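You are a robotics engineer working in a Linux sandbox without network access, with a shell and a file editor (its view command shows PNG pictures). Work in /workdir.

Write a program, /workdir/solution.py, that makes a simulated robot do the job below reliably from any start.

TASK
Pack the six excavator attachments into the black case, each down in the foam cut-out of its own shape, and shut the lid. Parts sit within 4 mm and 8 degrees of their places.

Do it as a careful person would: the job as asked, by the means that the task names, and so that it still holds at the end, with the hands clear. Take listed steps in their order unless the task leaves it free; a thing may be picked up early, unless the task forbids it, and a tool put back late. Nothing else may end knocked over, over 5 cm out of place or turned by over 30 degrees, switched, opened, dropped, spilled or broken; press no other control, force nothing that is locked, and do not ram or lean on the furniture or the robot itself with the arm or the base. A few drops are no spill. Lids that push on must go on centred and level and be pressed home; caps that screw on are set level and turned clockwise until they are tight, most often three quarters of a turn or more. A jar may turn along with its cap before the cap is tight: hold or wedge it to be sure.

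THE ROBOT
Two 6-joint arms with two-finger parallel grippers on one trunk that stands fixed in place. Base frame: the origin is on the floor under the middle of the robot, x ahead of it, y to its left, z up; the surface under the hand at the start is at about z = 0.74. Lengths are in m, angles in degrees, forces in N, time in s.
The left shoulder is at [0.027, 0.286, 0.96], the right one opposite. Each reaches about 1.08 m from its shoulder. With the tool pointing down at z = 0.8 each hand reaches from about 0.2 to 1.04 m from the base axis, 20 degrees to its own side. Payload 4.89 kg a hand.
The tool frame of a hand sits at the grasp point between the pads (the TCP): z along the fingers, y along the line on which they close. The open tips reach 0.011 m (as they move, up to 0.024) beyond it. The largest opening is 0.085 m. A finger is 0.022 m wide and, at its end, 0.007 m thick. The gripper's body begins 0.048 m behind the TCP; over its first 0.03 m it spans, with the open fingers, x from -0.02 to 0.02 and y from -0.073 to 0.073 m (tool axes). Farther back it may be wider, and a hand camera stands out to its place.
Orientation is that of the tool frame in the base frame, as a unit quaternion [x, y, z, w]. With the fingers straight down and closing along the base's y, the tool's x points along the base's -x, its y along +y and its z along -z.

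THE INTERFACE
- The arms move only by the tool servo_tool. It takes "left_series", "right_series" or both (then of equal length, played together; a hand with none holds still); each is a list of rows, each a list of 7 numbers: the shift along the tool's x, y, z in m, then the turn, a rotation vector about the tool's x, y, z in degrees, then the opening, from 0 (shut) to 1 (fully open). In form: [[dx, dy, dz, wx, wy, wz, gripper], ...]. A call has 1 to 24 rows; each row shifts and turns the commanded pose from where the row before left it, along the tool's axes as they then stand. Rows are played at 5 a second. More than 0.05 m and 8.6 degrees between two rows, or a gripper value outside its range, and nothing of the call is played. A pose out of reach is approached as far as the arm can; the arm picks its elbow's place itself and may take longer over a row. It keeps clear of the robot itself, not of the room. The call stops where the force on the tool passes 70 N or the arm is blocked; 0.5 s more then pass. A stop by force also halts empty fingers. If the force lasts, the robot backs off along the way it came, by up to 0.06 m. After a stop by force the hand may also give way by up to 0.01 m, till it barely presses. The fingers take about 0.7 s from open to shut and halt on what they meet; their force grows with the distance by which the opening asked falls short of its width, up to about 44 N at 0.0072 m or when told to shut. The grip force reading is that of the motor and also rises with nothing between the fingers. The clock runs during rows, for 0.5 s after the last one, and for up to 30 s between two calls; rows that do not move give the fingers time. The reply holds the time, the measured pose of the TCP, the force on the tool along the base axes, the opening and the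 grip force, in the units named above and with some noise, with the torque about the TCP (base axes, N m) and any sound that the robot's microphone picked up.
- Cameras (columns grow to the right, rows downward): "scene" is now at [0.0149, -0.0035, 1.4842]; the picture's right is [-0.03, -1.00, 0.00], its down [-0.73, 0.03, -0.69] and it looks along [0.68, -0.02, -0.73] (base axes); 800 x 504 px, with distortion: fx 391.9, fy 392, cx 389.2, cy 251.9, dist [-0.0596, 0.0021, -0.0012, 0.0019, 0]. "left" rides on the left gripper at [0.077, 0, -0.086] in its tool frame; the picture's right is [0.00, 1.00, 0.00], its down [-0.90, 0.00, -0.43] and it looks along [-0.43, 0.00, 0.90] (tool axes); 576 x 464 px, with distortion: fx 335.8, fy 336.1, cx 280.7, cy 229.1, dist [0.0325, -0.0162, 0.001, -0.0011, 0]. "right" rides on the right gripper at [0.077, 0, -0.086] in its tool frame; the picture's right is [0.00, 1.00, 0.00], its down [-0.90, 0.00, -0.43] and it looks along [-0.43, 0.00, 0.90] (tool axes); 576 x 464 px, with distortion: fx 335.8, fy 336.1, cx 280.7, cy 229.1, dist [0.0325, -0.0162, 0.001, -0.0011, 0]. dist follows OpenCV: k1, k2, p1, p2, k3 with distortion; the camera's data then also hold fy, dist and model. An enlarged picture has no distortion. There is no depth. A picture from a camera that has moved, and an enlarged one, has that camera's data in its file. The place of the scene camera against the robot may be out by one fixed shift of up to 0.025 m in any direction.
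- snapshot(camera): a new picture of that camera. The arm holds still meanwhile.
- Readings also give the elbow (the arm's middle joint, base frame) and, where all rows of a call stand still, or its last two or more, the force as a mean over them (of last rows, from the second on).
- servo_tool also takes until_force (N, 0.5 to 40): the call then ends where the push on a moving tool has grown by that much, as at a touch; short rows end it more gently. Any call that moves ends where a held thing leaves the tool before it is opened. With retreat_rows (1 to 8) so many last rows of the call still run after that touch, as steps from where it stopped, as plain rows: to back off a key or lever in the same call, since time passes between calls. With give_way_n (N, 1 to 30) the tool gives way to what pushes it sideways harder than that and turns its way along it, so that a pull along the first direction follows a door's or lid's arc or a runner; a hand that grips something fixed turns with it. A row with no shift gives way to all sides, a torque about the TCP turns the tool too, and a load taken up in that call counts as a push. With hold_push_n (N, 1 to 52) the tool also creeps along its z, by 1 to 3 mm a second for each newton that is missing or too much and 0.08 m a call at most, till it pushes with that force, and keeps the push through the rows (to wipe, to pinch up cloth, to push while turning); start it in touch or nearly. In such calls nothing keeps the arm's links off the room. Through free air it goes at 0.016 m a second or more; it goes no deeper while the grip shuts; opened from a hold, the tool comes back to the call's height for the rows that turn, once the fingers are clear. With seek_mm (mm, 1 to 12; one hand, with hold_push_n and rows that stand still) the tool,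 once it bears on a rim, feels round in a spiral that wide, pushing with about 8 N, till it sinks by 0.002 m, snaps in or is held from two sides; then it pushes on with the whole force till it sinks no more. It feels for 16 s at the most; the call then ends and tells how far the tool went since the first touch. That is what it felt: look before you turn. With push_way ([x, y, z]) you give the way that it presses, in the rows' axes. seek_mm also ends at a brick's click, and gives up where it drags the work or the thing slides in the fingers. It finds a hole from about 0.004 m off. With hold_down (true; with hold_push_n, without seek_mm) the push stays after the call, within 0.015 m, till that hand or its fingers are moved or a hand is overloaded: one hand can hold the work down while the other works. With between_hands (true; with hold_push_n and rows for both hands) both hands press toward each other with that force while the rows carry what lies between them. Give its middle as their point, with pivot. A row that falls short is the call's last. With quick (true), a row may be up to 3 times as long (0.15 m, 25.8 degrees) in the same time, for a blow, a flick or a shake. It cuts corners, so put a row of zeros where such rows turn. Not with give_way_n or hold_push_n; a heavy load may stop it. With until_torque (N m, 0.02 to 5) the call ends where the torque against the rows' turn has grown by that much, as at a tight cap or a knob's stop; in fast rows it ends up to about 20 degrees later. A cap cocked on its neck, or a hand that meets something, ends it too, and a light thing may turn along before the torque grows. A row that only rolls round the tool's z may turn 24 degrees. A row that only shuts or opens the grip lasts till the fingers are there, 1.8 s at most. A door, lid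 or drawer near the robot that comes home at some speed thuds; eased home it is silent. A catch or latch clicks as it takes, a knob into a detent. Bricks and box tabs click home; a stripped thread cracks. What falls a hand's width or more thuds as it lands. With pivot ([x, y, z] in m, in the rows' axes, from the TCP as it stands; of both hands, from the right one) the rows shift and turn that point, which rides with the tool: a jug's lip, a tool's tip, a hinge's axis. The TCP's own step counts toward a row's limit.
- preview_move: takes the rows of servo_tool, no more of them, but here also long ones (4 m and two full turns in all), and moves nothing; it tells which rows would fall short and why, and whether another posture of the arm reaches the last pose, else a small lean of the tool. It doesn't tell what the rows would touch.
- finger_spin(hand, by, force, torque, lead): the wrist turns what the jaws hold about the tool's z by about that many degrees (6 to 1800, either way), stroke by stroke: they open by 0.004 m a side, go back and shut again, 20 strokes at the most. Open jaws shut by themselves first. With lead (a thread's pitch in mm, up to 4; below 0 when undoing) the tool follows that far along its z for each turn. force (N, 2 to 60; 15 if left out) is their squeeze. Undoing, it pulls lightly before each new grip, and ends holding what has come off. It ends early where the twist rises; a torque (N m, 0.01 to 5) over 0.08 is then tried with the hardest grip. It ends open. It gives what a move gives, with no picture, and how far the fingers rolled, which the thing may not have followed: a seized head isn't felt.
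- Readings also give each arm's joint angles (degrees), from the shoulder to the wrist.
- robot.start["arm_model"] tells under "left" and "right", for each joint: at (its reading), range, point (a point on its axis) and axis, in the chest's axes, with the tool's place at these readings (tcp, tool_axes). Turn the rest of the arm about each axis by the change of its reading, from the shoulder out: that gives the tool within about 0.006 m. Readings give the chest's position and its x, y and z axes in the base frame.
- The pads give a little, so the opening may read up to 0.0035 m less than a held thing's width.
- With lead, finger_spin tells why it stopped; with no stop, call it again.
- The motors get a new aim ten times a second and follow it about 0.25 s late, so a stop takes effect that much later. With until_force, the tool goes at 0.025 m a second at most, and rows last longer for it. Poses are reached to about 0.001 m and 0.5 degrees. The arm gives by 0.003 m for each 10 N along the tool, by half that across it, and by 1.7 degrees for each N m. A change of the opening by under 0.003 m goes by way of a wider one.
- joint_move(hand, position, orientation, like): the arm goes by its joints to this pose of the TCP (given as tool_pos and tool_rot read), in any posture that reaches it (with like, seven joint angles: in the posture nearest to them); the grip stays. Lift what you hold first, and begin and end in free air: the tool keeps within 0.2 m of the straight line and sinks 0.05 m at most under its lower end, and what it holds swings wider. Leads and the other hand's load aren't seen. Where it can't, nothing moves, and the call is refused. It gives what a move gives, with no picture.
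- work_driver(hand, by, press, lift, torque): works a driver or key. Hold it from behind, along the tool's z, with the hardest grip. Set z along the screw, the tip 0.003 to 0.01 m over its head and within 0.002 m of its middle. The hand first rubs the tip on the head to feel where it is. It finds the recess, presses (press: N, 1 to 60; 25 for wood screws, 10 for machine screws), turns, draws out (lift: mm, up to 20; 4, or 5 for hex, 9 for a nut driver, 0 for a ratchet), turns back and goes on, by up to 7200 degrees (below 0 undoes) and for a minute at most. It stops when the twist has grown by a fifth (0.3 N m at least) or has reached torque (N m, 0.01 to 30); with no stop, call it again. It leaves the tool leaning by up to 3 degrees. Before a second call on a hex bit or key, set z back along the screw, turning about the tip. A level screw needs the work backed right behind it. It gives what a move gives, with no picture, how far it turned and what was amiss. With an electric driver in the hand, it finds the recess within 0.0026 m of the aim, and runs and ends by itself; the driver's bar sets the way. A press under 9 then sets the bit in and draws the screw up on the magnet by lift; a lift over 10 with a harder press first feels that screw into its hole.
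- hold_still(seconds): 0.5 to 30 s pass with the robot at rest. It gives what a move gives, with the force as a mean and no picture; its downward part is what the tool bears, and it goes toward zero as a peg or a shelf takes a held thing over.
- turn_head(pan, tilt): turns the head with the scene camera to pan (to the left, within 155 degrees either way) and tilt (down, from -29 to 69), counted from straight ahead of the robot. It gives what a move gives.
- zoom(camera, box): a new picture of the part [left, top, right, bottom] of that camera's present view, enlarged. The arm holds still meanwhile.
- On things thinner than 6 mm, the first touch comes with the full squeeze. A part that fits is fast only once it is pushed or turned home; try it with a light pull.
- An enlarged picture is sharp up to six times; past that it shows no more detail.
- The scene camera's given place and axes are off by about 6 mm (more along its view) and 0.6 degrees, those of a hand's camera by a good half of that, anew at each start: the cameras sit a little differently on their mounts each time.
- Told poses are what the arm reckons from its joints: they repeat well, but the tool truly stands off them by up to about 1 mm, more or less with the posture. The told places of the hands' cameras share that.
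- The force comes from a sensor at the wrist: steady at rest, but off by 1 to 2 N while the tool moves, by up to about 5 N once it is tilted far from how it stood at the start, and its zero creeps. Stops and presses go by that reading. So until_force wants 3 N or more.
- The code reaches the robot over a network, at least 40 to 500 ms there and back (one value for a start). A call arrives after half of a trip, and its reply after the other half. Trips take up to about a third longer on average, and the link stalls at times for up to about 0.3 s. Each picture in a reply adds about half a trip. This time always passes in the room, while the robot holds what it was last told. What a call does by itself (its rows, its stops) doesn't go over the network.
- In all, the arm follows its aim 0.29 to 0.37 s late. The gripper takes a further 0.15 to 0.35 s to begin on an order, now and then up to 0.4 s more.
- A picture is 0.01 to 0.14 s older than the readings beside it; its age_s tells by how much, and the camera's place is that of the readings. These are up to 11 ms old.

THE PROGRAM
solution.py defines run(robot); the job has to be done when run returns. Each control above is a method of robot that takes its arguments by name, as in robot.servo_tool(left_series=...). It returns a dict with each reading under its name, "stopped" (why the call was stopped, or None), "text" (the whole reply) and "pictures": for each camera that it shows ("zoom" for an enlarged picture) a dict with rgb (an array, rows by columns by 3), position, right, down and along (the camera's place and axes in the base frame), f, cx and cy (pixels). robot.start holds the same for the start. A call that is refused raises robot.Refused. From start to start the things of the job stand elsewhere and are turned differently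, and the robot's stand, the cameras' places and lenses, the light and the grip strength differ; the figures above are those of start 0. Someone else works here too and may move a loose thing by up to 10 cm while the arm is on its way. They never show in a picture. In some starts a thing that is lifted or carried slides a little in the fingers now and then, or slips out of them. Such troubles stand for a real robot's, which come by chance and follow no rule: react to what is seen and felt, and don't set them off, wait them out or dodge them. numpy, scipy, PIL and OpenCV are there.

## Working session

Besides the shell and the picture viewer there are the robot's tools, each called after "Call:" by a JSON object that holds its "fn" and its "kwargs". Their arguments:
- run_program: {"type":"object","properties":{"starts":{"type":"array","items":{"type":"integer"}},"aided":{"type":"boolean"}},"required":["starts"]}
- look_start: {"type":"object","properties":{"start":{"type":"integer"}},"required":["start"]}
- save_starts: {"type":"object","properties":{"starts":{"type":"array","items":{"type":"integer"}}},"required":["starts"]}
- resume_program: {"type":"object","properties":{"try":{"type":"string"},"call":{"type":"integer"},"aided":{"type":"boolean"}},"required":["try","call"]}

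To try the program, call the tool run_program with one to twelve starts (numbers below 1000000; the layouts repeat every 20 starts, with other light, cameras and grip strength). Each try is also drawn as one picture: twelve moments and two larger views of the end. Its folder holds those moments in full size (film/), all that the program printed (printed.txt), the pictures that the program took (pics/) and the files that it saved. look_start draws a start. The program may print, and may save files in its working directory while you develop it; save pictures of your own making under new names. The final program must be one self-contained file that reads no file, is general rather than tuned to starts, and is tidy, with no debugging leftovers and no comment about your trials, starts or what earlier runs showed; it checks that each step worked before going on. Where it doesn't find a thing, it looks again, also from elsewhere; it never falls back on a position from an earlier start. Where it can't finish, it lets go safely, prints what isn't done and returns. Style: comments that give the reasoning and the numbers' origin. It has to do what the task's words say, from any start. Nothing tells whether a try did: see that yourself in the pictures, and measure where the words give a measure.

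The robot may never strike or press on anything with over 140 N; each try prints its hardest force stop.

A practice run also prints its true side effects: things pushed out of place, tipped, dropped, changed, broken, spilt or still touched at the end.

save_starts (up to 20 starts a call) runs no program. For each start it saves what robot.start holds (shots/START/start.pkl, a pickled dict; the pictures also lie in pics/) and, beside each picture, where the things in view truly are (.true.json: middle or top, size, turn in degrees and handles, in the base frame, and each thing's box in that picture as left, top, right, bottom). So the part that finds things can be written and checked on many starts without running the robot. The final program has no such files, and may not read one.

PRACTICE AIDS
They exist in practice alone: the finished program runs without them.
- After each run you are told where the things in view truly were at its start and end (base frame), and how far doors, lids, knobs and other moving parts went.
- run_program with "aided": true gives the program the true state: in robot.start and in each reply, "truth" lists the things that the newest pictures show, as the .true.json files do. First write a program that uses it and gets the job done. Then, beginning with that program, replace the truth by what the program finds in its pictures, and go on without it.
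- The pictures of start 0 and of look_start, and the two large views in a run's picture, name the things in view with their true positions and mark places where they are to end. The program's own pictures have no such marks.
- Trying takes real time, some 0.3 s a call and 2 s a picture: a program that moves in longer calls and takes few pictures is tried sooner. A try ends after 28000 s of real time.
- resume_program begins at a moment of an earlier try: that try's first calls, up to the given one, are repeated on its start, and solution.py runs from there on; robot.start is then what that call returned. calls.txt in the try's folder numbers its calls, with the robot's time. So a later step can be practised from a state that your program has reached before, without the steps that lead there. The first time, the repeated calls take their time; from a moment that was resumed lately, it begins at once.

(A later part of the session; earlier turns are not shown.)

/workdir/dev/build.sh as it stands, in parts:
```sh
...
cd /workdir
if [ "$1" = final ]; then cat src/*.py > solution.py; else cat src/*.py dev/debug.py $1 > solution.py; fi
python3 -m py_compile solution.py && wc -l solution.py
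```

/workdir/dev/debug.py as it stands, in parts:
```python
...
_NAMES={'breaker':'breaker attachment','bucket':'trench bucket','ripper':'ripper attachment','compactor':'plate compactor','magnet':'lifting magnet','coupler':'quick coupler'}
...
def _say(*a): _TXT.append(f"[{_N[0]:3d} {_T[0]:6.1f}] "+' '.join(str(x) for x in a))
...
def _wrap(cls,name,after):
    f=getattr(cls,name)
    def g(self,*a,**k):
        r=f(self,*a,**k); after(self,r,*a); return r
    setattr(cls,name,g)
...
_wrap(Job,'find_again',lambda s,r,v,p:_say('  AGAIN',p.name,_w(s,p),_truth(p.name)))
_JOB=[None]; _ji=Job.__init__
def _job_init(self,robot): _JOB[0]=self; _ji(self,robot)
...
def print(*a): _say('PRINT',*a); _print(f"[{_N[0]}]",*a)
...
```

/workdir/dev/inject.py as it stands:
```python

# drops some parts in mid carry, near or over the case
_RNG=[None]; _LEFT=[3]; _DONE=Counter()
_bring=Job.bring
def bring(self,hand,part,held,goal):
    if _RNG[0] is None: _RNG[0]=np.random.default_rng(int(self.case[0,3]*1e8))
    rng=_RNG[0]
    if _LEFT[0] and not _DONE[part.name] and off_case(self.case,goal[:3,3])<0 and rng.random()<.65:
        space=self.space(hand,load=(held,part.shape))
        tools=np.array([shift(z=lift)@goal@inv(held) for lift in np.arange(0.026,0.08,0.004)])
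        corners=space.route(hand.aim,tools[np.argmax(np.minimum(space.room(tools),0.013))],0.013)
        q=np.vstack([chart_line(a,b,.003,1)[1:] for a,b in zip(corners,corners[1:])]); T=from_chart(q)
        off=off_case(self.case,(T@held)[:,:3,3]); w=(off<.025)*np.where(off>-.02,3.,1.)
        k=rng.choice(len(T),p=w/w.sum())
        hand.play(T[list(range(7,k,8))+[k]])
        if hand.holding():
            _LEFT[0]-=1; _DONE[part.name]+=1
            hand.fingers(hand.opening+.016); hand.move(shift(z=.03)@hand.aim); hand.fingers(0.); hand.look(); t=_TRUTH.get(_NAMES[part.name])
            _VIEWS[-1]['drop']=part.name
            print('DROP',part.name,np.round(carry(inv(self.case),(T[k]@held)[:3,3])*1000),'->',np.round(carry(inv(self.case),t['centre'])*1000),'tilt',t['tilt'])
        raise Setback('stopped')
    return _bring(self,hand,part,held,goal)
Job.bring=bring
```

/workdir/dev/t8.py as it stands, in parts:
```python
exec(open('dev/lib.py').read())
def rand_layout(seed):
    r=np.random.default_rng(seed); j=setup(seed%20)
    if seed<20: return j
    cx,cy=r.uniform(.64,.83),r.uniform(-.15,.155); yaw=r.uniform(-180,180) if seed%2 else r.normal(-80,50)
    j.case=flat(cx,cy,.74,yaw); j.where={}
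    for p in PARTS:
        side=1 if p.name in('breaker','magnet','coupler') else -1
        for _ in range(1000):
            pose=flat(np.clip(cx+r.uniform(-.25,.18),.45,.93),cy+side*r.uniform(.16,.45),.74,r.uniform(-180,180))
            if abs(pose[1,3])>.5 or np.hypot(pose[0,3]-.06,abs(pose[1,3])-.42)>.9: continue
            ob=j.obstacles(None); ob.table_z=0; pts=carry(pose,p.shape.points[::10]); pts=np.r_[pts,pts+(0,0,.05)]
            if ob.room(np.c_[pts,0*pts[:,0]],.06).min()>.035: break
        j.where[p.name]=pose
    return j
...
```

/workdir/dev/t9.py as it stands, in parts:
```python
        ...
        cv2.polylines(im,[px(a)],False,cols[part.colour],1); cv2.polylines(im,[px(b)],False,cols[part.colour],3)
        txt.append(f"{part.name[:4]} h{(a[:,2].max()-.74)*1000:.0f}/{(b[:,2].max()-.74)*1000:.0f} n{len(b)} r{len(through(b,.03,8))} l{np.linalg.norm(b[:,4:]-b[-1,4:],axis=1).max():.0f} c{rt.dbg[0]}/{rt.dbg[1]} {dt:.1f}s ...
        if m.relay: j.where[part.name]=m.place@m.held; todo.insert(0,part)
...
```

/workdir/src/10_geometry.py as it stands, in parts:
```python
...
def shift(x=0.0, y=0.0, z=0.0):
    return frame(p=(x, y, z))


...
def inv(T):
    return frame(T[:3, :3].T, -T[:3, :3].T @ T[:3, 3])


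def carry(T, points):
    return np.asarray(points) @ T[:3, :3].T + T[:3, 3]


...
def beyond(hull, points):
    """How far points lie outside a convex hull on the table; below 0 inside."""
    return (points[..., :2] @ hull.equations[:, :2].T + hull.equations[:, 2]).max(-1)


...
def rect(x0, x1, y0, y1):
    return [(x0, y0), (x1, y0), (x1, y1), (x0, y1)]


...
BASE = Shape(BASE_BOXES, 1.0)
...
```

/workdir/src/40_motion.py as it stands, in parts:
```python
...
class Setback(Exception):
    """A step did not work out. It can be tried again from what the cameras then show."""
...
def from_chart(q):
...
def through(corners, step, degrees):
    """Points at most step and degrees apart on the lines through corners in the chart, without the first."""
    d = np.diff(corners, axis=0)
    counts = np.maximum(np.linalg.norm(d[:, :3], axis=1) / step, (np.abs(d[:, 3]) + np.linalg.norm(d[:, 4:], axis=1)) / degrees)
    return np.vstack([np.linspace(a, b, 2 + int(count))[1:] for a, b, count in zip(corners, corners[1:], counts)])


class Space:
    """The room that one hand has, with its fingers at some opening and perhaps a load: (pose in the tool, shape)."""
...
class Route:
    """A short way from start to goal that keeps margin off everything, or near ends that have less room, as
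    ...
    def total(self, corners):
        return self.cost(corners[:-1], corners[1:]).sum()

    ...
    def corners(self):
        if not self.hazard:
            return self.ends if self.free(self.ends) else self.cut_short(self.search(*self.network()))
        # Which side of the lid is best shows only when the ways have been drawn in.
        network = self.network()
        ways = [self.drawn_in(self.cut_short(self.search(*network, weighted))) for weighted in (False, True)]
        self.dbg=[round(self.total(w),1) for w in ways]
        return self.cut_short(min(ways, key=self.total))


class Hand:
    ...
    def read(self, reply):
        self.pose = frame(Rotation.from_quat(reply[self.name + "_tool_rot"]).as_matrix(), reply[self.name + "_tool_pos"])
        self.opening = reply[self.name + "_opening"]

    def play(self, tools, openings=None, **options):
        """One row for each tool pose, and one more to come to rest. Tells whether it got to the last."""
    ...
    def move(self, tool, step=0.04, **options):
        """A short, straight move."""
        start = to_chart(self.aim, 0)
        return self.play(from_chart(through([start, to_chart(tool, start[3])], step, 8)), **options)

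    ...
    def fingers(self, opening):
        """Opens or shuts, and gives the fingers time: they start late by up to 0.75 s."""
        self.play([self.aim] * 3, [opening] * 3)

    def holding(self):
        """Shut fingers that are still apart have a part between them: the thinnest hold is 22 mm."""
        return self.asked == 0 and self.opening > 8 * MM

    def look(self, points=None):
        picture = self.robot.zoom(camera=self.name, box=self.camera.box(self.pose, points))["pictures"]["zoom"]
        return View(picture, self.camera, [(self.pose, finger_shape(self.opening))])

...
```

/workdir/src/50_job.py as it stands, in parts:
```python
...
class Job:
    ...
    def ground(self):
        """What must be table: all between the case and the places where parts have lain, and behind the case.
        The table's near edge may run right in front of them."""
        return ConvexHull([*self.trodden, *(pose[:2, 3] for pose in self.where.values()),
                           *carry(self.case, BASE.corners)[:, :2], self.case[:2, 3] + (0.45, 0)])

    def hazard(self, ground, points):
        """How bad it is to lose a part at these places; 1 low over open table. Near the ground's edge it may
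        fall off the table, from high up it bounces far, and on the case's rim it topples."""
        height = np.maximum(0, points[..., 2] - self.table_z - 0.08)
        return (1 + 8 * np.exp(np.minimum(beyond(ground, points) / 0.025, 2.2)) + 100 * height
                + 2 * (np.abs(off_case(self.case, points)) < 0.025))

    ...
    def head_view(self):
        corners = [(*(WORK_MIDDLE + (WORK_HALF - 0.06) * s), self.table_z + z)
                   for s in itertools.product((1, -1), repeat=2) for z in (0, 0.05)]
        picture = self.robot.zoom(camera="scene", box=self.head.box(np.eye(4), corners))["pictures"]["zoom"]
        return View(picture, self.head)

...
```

View /workdir/tmp/v.png

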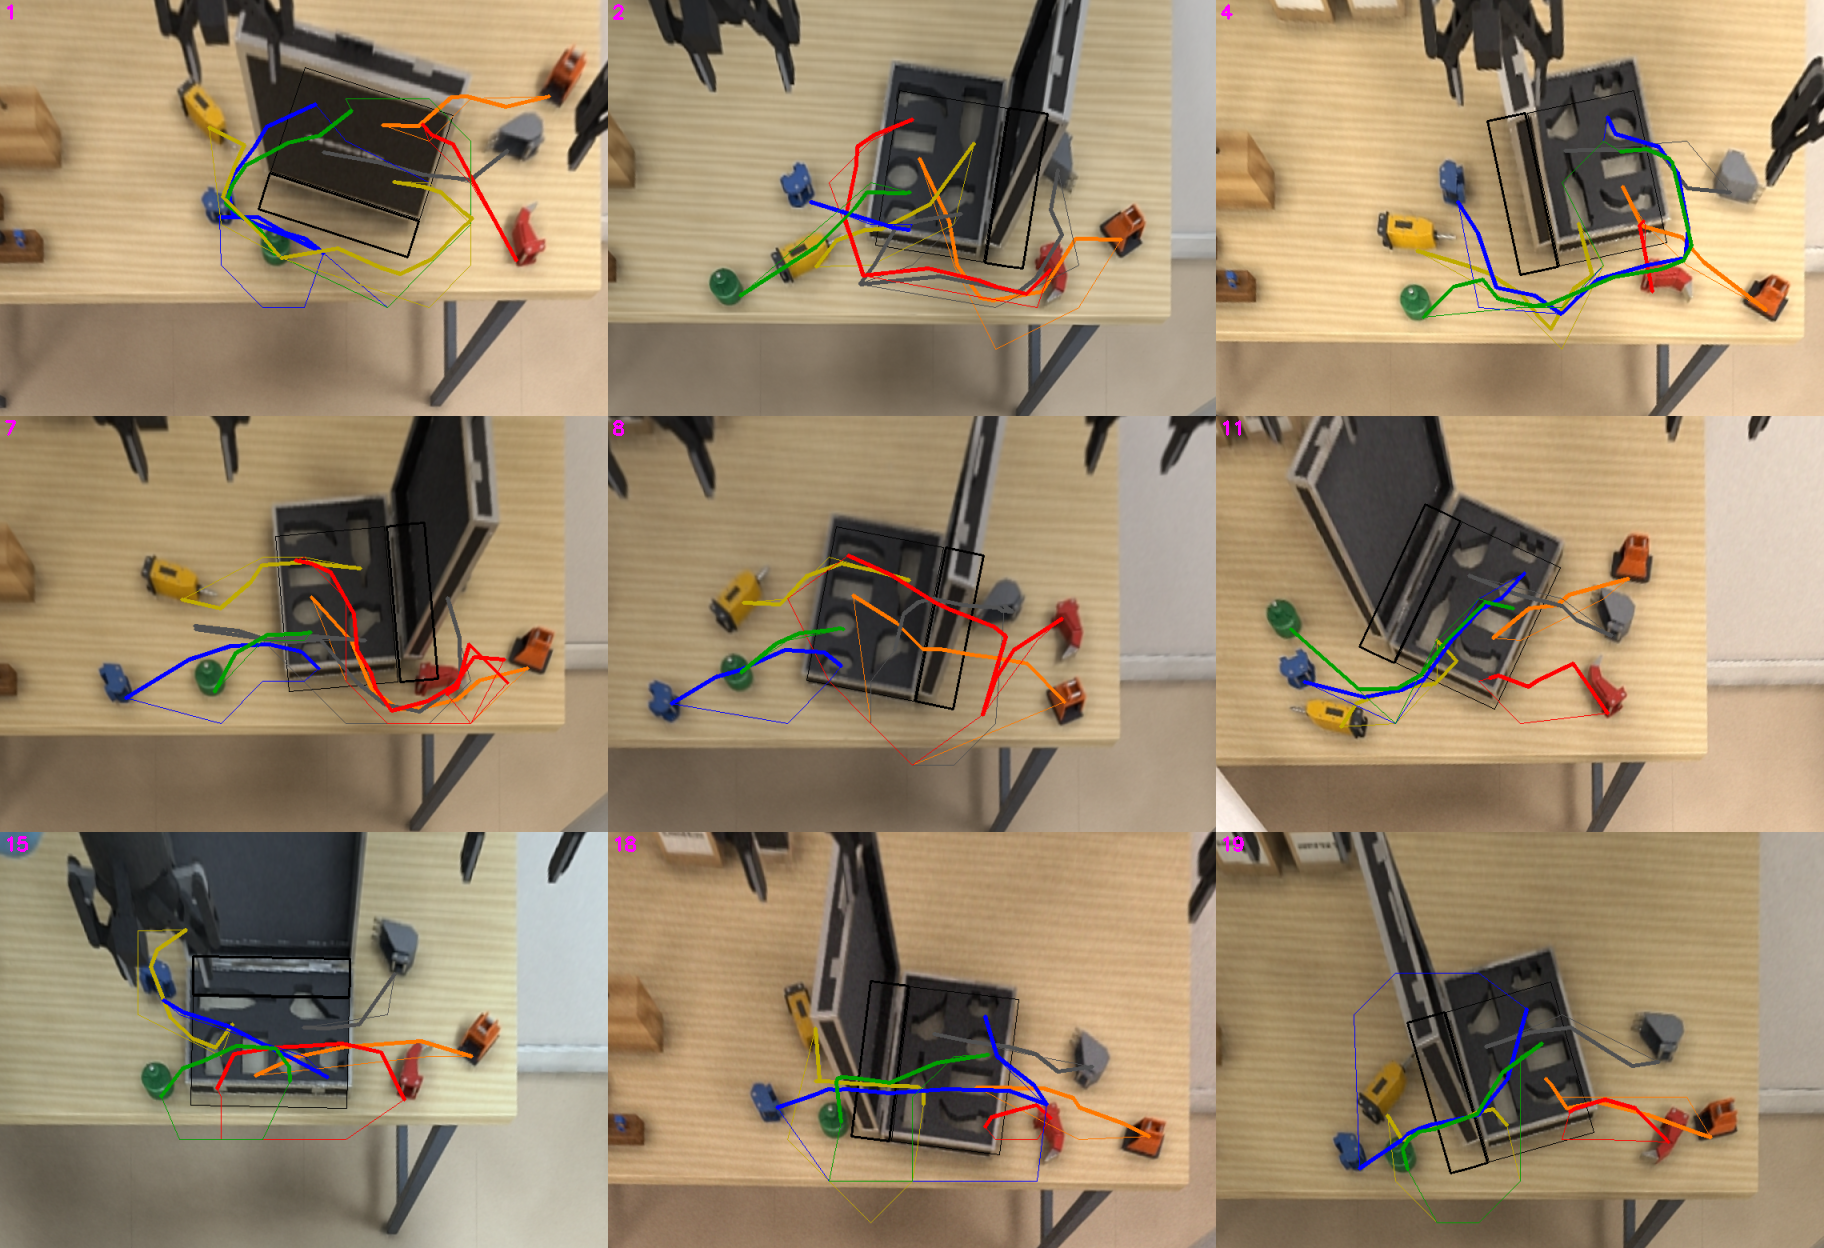

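```bash
cd /workdir && python3 - <<'E'
j='src/50_job.py'
s=open(j).read()
def sub(a,b):
    global s; assert s.count(a)==1,a; s=s.replace(a,b)
sub('''*carry(self.case, BASE.corners)[:, :2], self.case[:2, 3] + (0.45, 0)])''','''*carry(self.case, BASE.corners)[:, :2], *(self.case[:2, 3] + rect(0.3, 0.45, -0.3, 0.3))])''')
sub('''8 * np.exp(np.minimum(beyond(ground, points) / 0.025, 2.2))''','''12 * np.logaddexp(0, beyond(ground, points) / 0.017)''')
open(j,'w').write(s)
E
python3 dev/t9.py 0 1 2 7 8 16 15 18 19
```

```text
0 comp h92/90 n6 r23 l4 c0.9/0.9 3.9s|brea h92/90 n11 r36 l6 c2.2/1.8 7.7s|buck h89/87 n5 r19 l3 c0.6/0.6 4.1s|ripp h102/88 n4 r13 l2 c0.5/0.5 4.2s|coup h112/102 n10 r36 l9 c2.3/2.1 8.4s|magn h123/100 n12 r31 l6 c2.4/1.6 6.8s
1 comp h92/90 n4 r13 l2 c0.8/0.8 2.6s|buck h92/90 n5 r15 l2 c0.8/0.8 3.8s|ripp h90/89 n7 r31 l5 c1.4/1.4 2.9s|coup h69/83 n3 r8 l11 c7.3/1.5 6.2s|coup h113/216 n9 r30 l13 c6.4/6.3 6.7s|magn h123/203 n10 r26 l17 c8.5/6.3 5.4s|brea h68/68 n8 r30 l12 c2.3/2.1 9.2s|brea h93/321 n11 r27 l8 c11.2/11.0 6.4s
2 comp h94/94 n9 r34 l16 c5.6/10.3 6.1s|brea h92/90 n7 r30 l3 c1.0/1.0 5.1s|buck h89/89 n6 r22 l9 c2.8/3.2 6.6s|buck h88/85 n5 r11 l2 c0.6/0.6 2.5s|ripp h68/68 n5 r17 l16 c2.4/2.4 7.1s|ripp h114/90 n6 r17 l4 c0.8/0.8 4.7s|coup h89/89 n5 r19 l3 c0.5/0.5 2.4s|magn h108/97 n5 r16 l5 c1.0/1.0 2.5s
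7 comp h94/96 n9 r32 l16 c5.9/5.9 8.6s|brea h92/89 n6 r21 l2 c0.7/0.7 4.3s|buck h93/100 n12 r40 l14 c4.9/5.6 5.7s|buck h88/85 n4 r13 l2 c0.6/0.6 3.0s|ripp h71/71 n6 r24 l3 c0.9/0.9 3.6s|ripp h112/103 n11 r39 l31 c4.6/4.8 9.7s|coup h89/88 n6 r17 l2 c1.0/1.0 3.2s|magn h99/96 n6 r10 l2 c0.7/0.7 2.4s
8 comp h94/100 n9 r35 l14 c10.2/10.6 5.4s|brea h90/90 n5 r24 l5 c0.8/0.7 5.4s|buck h90/316 n10 r26 l10 c14.9/9.9 5.1s|ripp h69/69 n4 r25 l2 c1.2/1.1 3.3s|ripp h113/311 n10 r35 l7 c11.3/10.4 6.5s|coup h89/89 n8 r21 l4 c1.5/1.0 3.8s|magn h108/99 n6 r12 l4 c0.6/0.6 2.4s
16 comp h92/90 n6 r17 l4 c1.0/1.0 3.3s|brea h113/95 n7 r35 l8 c0.9/1.0 6.0s|buck h98/87 n5 r9 l4 c0.5/0.5 2.7s|ripp h112/101 n10 r26 l5 c1.5/1.4 7.5s|coup h89/100 n9 r41 l6 c3.4/1.7 7.4s|magn h121/113 n7 r14 l4 c1.4/1.4 6.3s
15 comp h92/89 n6 r17 l2 c1.1/1.0 3.8s|brea h92/90 n7 r33 l6 c1.2/1.4 12.7s|buck h110/87 n4 r23 l3 c0.5/0.5 4.8s|ripp h90/103 n7 r17 l4 c2.2/1.9 8.1s|coup h113/104 n6 r25 l4 c1.4/1.4 10.5s|magn h121/114 n7 r16 l7 c2.6/1.8 8.2s
18 comp h92/90 n7 r32 l9 c1.2/1.2 6.6s|brea h114/93 n9 r37 l5 c10.7/1.5 9.5s|buck h88/85 n5 r15 l4 c0.6/0.6 2.3s|ripp h90/88 n4 r16 l2 c0.5/0.5 4.2s|coup h67/307 n13 r43 l4 c16.0/10.5 7.7s|coup h89/87 n5 r11 l3 c0.5/0.5 3.5s|magn h123/214 n8 r36 l13 c9.1/5.3 8.2s
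19 comp h92/89 n7 r30 l6 c1.2/1.2 5.7s|brea h113/88 n10 r30 l6 c14.8/1.4 7.8s|buck h88/86 n4 r14 l1 c0.6/0.6 2.7s|ripp h90/89 n5 r10 l2 c0.6/0.6 3.1s|coup h100/91 n11 r31 l7 c1.5/1.5 4.4s|magn h122/118 n11 r41 l12 c11.3/2.0 7.2s
```

View /workdir/tmp/v.png

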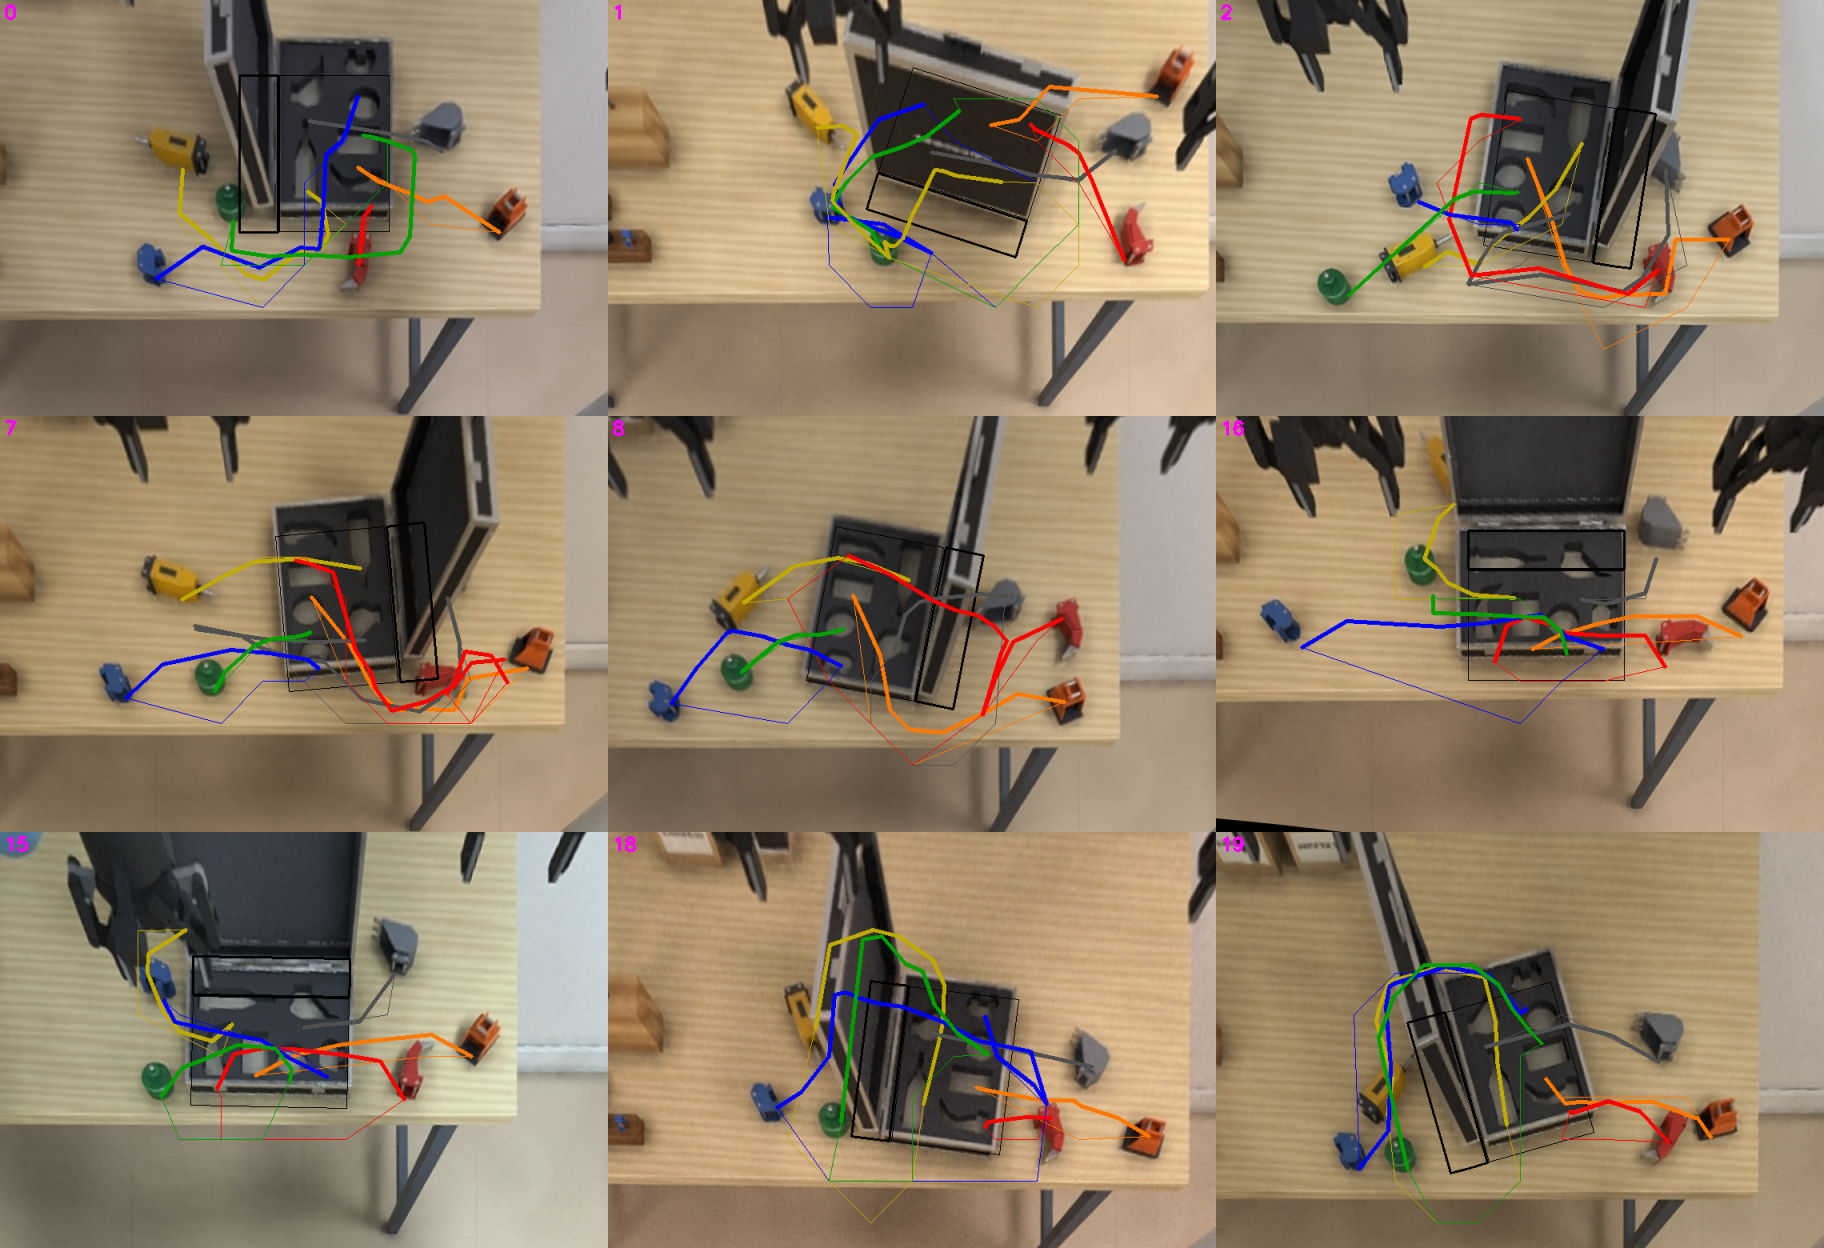

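```bash
cd /workdir && python3 - <<'E'
def sub(f,a,b):
    s=open(f).read(); assert s.count(a)==1,(f,a,s.count(a)); open(f,'w').write(s.replace(a,b))
m='src/40_motion.py'; j='src/50_job.py'
sub(m,"        self.dbg=[round(self.total(w),1) for w in ways]\n","")
sub('dev/t9.py',"c{rt.dbg[0]}/{rt.dbg[1]}","c{rt.total(b):.1f}")
open('dev/inject.py','w').write('''

# drops some parts in mid carry
_RNG=[None]; _LEFT=[3]; _DONE=Counter(); _PART=[None]
_bring=Job.bring; _follow=Hand.follow
def bring(self,hand,part,held,goal):
    _PART[0]=part,held
    try: return _bring(self,hand,part,held,goal)
    finally: _PART[0]=None
Job.bring=bring
def follow(hand,corners,step):
    job=_JOB[0]
    if _PART[0] is None: return _follow(hand,corners,step)
    part,held=_PART[0]
    if _RNG[0] is None: _RNG[0]=np.random.default_rng(int(job.case[0,3]*1e8))
    rng=_RNG[0]; q=through(np.repeat(corners,2,0)[1:-1],step,8); w=job.hazard(job.ground(),q[:,:3])
    if _LEFT[0] and not _DONE[part.name] and rng.random()<(.95 if w.max()>8 else .45):
        T=from_chart(q); k=rng.choice(len(T),p=w/w.sum()); o=hand.opening+.012; a=max(0,k-2)
        if a: hand.play(T[:a])
        if hand.holding():
            _LEFT[0]-=1; _DONE[part.name]+=1; R=T[a:k+2]
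            hand.play(R,[o]*len(R)); hand.move(shift(z=.03)@hand.aim); hand.fingers(0.); hand.look(); job.head_view(); t=_TRUTH.get(_NAMES[part.name])
            print('DROP',part.name,'haz',round(w[k]),np.round(carry(inv(job.case),(T[k]@held)[:3,3])*1000),'->',t and (np.round(carry(inv(job.case),t['centre'])*1000).tolist(),'tilt',t['tilt']))
        raise Setback('stopped')
    return _follow(hand,corners,step)
Hand.follow=follow
''')
s=open('dev/t8.py').read()
s=s.replace("class_","class_").replace("def rand_layout","""def _route(sp,a,b,m):
    try: return Route(sp,a,b,m).corners()
    except Setback: return None
Space.route=_route
def rand_layout""")
open('dev/t8.py','w').write(s)
sub('dev/debug.py',"_JOB=[None];","_wrap(Route,'corners',lambda s,r:s.hazard and _say('  ROUTE n',len(r),'cost',round(s.total(r),1),'top',round(r[:,2].max()*1000)))\n_JOB=[None];")
E
dev/build.sh && python3 dev/t8.py 0 4
```

```text
1901 solution.py
0 ok [ 0.8  -0.06] 0 magn:r0 l25 c14 3/6/2 lid ('right', 2) 9
1 ok [ 0.82 -0.11] 72 brea:NONE|coup>R:l0 l15 c12 2/5/2|brea>R:l0 l0 c16 2/3/2 lid ('right', 2) 17
2 ok [ 0.76 -0.06] 171 buck>R:r0 l15 c11 2/4/2|ripp>R:r0 l5 c12 2/3/2 lid ('left', 2) 11
3 ok [0.66 0.03] -59  lid ('left', 2) 7
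```

Call:
{"fn": "run_program", "kwargs": {"starts": [42,47,48,58]}}

```text
start 42: the program ran to its end; ended at 440 s after 173 calls; force stops 0; side effects: none; picture: runs/015_start42/film.png
truly, at the start (base frame, m): attachment case middle [0.761, -0.056, 0.756], turned 171.0 degrees; breaker attachment middle [0.594, 0.174, 0.756], turned -63.0 degrees; trench bucket middle [0.767, -0.29, 0.757], turned -126.0 degrees; ripper attachment middle [0.552, -0.268, 0.756], turned -163.0 degrees; plate compactor middle [0.638, -0.402, 0.763], turned 35.0 degrees; lifting magnet middle [0.532, 0.332, 0.762], turned 0.0 degrees; quick coupler middle [0.716, 0.198, 0.756], turned 134.0 degrees; attachment case lid middle [0.737, -0.209, 0.874], turned to 100.0 degrees (shut 0.0, open 100.0)
truly, at the end (base frame, m): attachment case middle [0.761, -0.056, 0.756], turned 171.0 degrees; breaker attachment middle [0.813, -0.116, 0.768], turned 171.0 degrees; lifting magnet middle [0.731, 0.005, 0.774], turned -7.0 degrees; quick coupler middle [0.656, 0.008, 0.768], turned -99.0 degrees; blue elbow middle [0.565, 0.564, 0.766], turned -90.0 degrees; relief valve middle [0.57, 0.606, 0.767], turned -90.0 degrees; pressure gauge middle [0.57, 0.652, 0.766], turned -90.0 degrees; electric cross screwdriver middle [0.759, 0.648, 0.899], turned -90.0 degrees; red elbow middle [0.565, 0.696, 0.766], turned -90.0 degrees; fitting block middle [0.57, 0.63, 0.751], turned -90.0 degrees; cross screwdriver middle [0.76, 0.564, 0.841], turned -90.0 degrees
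truly, parts that move: attachment case lid turns from 0 (shut) to 100 (open) degrees: 100 at the start, -0 to 100 on the way, -0 at the end; way bar (green end pushed in: it drives in; red: o slides from -5 (shut) to 5 (open) mm: 5 at the start, 5 to 5 on the way, 5 at the end
[173] All six parts are packed and the lid is shut.
real 560 cpu 73

start 47: the program ran to its end; ended at 509 s after 208 calls; force stops 0; side effects: none; picture: runs/015_start47/film.png
truly, at the start (base frame, m): attachment case middle [0.729, -0.063, 0.756], turned -175.0 degrees; breaker attachment middle [0.742, 0.222, 0.756], turned -107.0 degrees; trench bucket middle [0.732, -0.279, 0.757], turned 174.0 degrees; ripper attachment middle [0.557, -0.262, 0.756], turned -92.0 degrees; plate compactor middle [0.615, -0.431, 0.763], turned 70.0 degrees; lifting magnet middle [0.571, 0.172, 0.762], turned 94.0 degrees; quick coupler middle [0.559, 0.347, 0.756], turned -162.0 degrees; attachment case lid middle [0.741, -0.218, 0.874], turned to 100.0 degrees (shut 0.0, open 100.0)
truly, at the end (base frame, m): attachment case middle [0.729, -0.063, 0.756], turned -175.0 degrees; breaker attachment middle [0.793, -0.11, 0.768], turned -175.0 degrees; trench bucket middle [0.657, 0.083, 0.757], turned -175.0 degrees; ripper attachment middle [0.821, -0.016, 0.768], turned -86.0 degrees; plate compactor middle [0.752, -0.016, 0.775], turned 95.0 degrees; lifting magnet middle [0.684, -0.011, 0.774], turned 93.0 degrees; quick coupler middle [0.612, -0.026, 0.768], turned -86.0 degrees; blue elbow middle [0.565, 0.564, 0.766], turned -90.0 degrees; relief valve middle [0.57, 0.606, 0.767], turned -90.0 degrees; pressure gauge middle [0.57, 0.652, 0.766], turned -90.0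 degrees; electric cross screwdriver middle [0.759, 0.648, 0.899], turned -90.0 degrees; red elbow middle [0.565, 0.696, 0.766], turned -90.0 degrees; fitting block middle [0.57, 0.63, 0.751], turned -90.0 degrees; cross screwdriver middle [0.76, 0.564, 0.841], turned -90.0 degrees
truly, parts that move: attachment case lid turns from 0 (shut) to 100 (open) degrees: 100 at the start, 100 to 100 on the way, 100 at the end; way bar (green end pushed in: it drives in; red: o slides from -5 (shut) to 5 (open) mm: 5 at the start, 5 to 5 on the way, 5 at the end
[88] Setback: the bucket slipped out
[94] Setback: the bucket is not where it was
[121] Setback: the ripper slipped out
[182] Setback: the bucket is not where it was
[187] Setback: the bucket is not where it was
[192] Setback: the bucket is not where it was
[197] Setback: the bucket is not where it was
[202] Setback: the bucket is not where it was
[207] Setback: the bucket is not where it was
[207] Setback: the tries are used up
[208] Not done: the bucket is not packed; the lid is not shut.
real 659 cpu 114

start 48: the program ran to its end; ended at 462 s after 180 calls; force stops 0; side effects: none; picture: runs/015_start48/film.png
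truly, at the start (base frame, m): attachment case middle [0.72, 0.071, 0.756], turned 169.0 degrees; breaker attachment middle [0.754, 0.314, 0.756], turned -42.0 degrees; trench bucket middle [0.72, -0.167, 0.757], turned 146.0 degrees; ripper attachment middle [0.678, -0.292, 0.756], turned -163.0 degrees; plate compactor middle [0.554, -0.291, 0.763], turned 23.0 degrees; lifting magnet middle [0.608, 0.33, 0.762], turned 123.0 degrees; quick coupler middle [0.55, 0.466, 0.756], turned 178.0 degrees; attachment case lid middle [0.692, -0.082, 0.874], turned to 100.0 degrees (shut 0.0, open 100.0)
truly, at the end (base frame, m): attachment case middle [0.72, 0.071, 0.756], turned 169.0 degrees; breaker attachment middle [0.77, 0.008, 0.768], turned 170.0 degrees; lifting magnet middle [0.692, 0.133, 0.774], turned 106.0 degrees; quick coupler middle [0.617, 0.137, 0.768], turned -101.0 degrees; blue elbow middle [0.565, 0.664, 0.766], turned -90.0 degrees; relief valve middle [0.57, 0.706, 0.767], turned -90.0 degrees
truly, parts that move: attachment case lid turns from 0 (shut) to 100 (open) degrees: 100 at the start, -0 to 100 on the way, -0 at the end; way bar (green end pushed in: it drives in; red: o slides from -5 (shut) to 5 (open) mm: 5 at the start, 5 to 5 on the way, 5 at the end; electric cross screwdriver shaft turns from 0 (shut) to 360 (open) degrees: 0 at the start, 0 to 0 on the way, 0 at the end
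[137] Setback: the magnet slipped out
[147] Setback: the magnet could not be gripped
[180] All six parts are packed and the lid is shut.
real 574 cpu 79

start 58: the program ran to its end; ended at 424 s after 166 calls; force stops 0; side effects: none; picture: runs/015_start58/film.png
truly, at the start (base frame, m): attachment case middle [0.642, -0.082, 0.756], turned -7.0 degrees; breaker attachment middle [0.711, 0.181, 0.756], turned -160.0 degrees; trench bucket middle [0.658, -0.334, 0.757], turned 54.0 degrees; ripper attachment middle [0.518, -0.272, 0.756], turned -162.0 degrees; plate compactor middle [0.516, -0.456, 0.763], turned -105.0 degrees; lifting magnet middle [0.543, 0.132, 0.762], turned -66.0 degrees; quick coupler middle [0.571, 0.256, 0.756], turned 26.0 degrees; attachment case lid middle [0.663, 0.072, 0.874], turned to 100.0 degrees (shut 0.0, open 100.0)
truly, at the end (base frame, m): attachment case middle [0.642, -0.082, 0.756], turned -7.0 degrees; breaker attachment middle [0.59, -0.023, 0.768], turned -8.0 degrees; lifting magnet middle [0.676, -0.142, 0.774], turned 42.0 degrees; quick coupler middle [0.75, -0.143, 0.768], turned 82.0 degrees; electric cross screwdriver middle [0.709, 0.598, 0.899], turned -90.0 degrees; relief valve middle [0.52, 0.556, 0.767], turned -90.0 degrees; pressure gauge middle [0.52, 0.602, 0.766], turned -90.0 degrees; blue elbow middle [0.515, 0.514, 0.766], turned -90.0 degrees; red elbow middle [0.515, 0.646, 0.766], turned -90.0 degrees; cross screwdriver middle [0.71, 0.514, 0.841], turned -90.0 degrees; fitting block middle [0.52, 0.58, 0.751], turned -90.0 degrees; way bar (green end pushed in: it drives in; red: o middle [0.704, 0.598, 0.848], slid to 0.005 (shut -0.005, open 0.005);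 bracket screw middle [0.6, 0.59, 0.76], turned -90.0 degrees; bracket screw middle [0.6, 0.63, 0.76], turned -90.0 degrees; screw block middle [0.6, 0.61, 0.749], turned -90.0 degrees
truly, parts that move: attachment case lid turns from 0 (shut) to 100 (open) degrees: 100 at the start, -0 to 100 on the way, -0 at the end; way bar (green end pushed in: it drives in; red: o slides from -5 (shut) to 5 (open) mm: 5 at the start, 5 to 5 on the way, 5 at the end; electric cross screwdriver shaft turns from 0 (shut) to 360 (open) degrees: 0 at the start, 0 to 0 on the way, 0 at the end
[166] All six parts are packed and the lid is shut.
real 535 cpu 71
```

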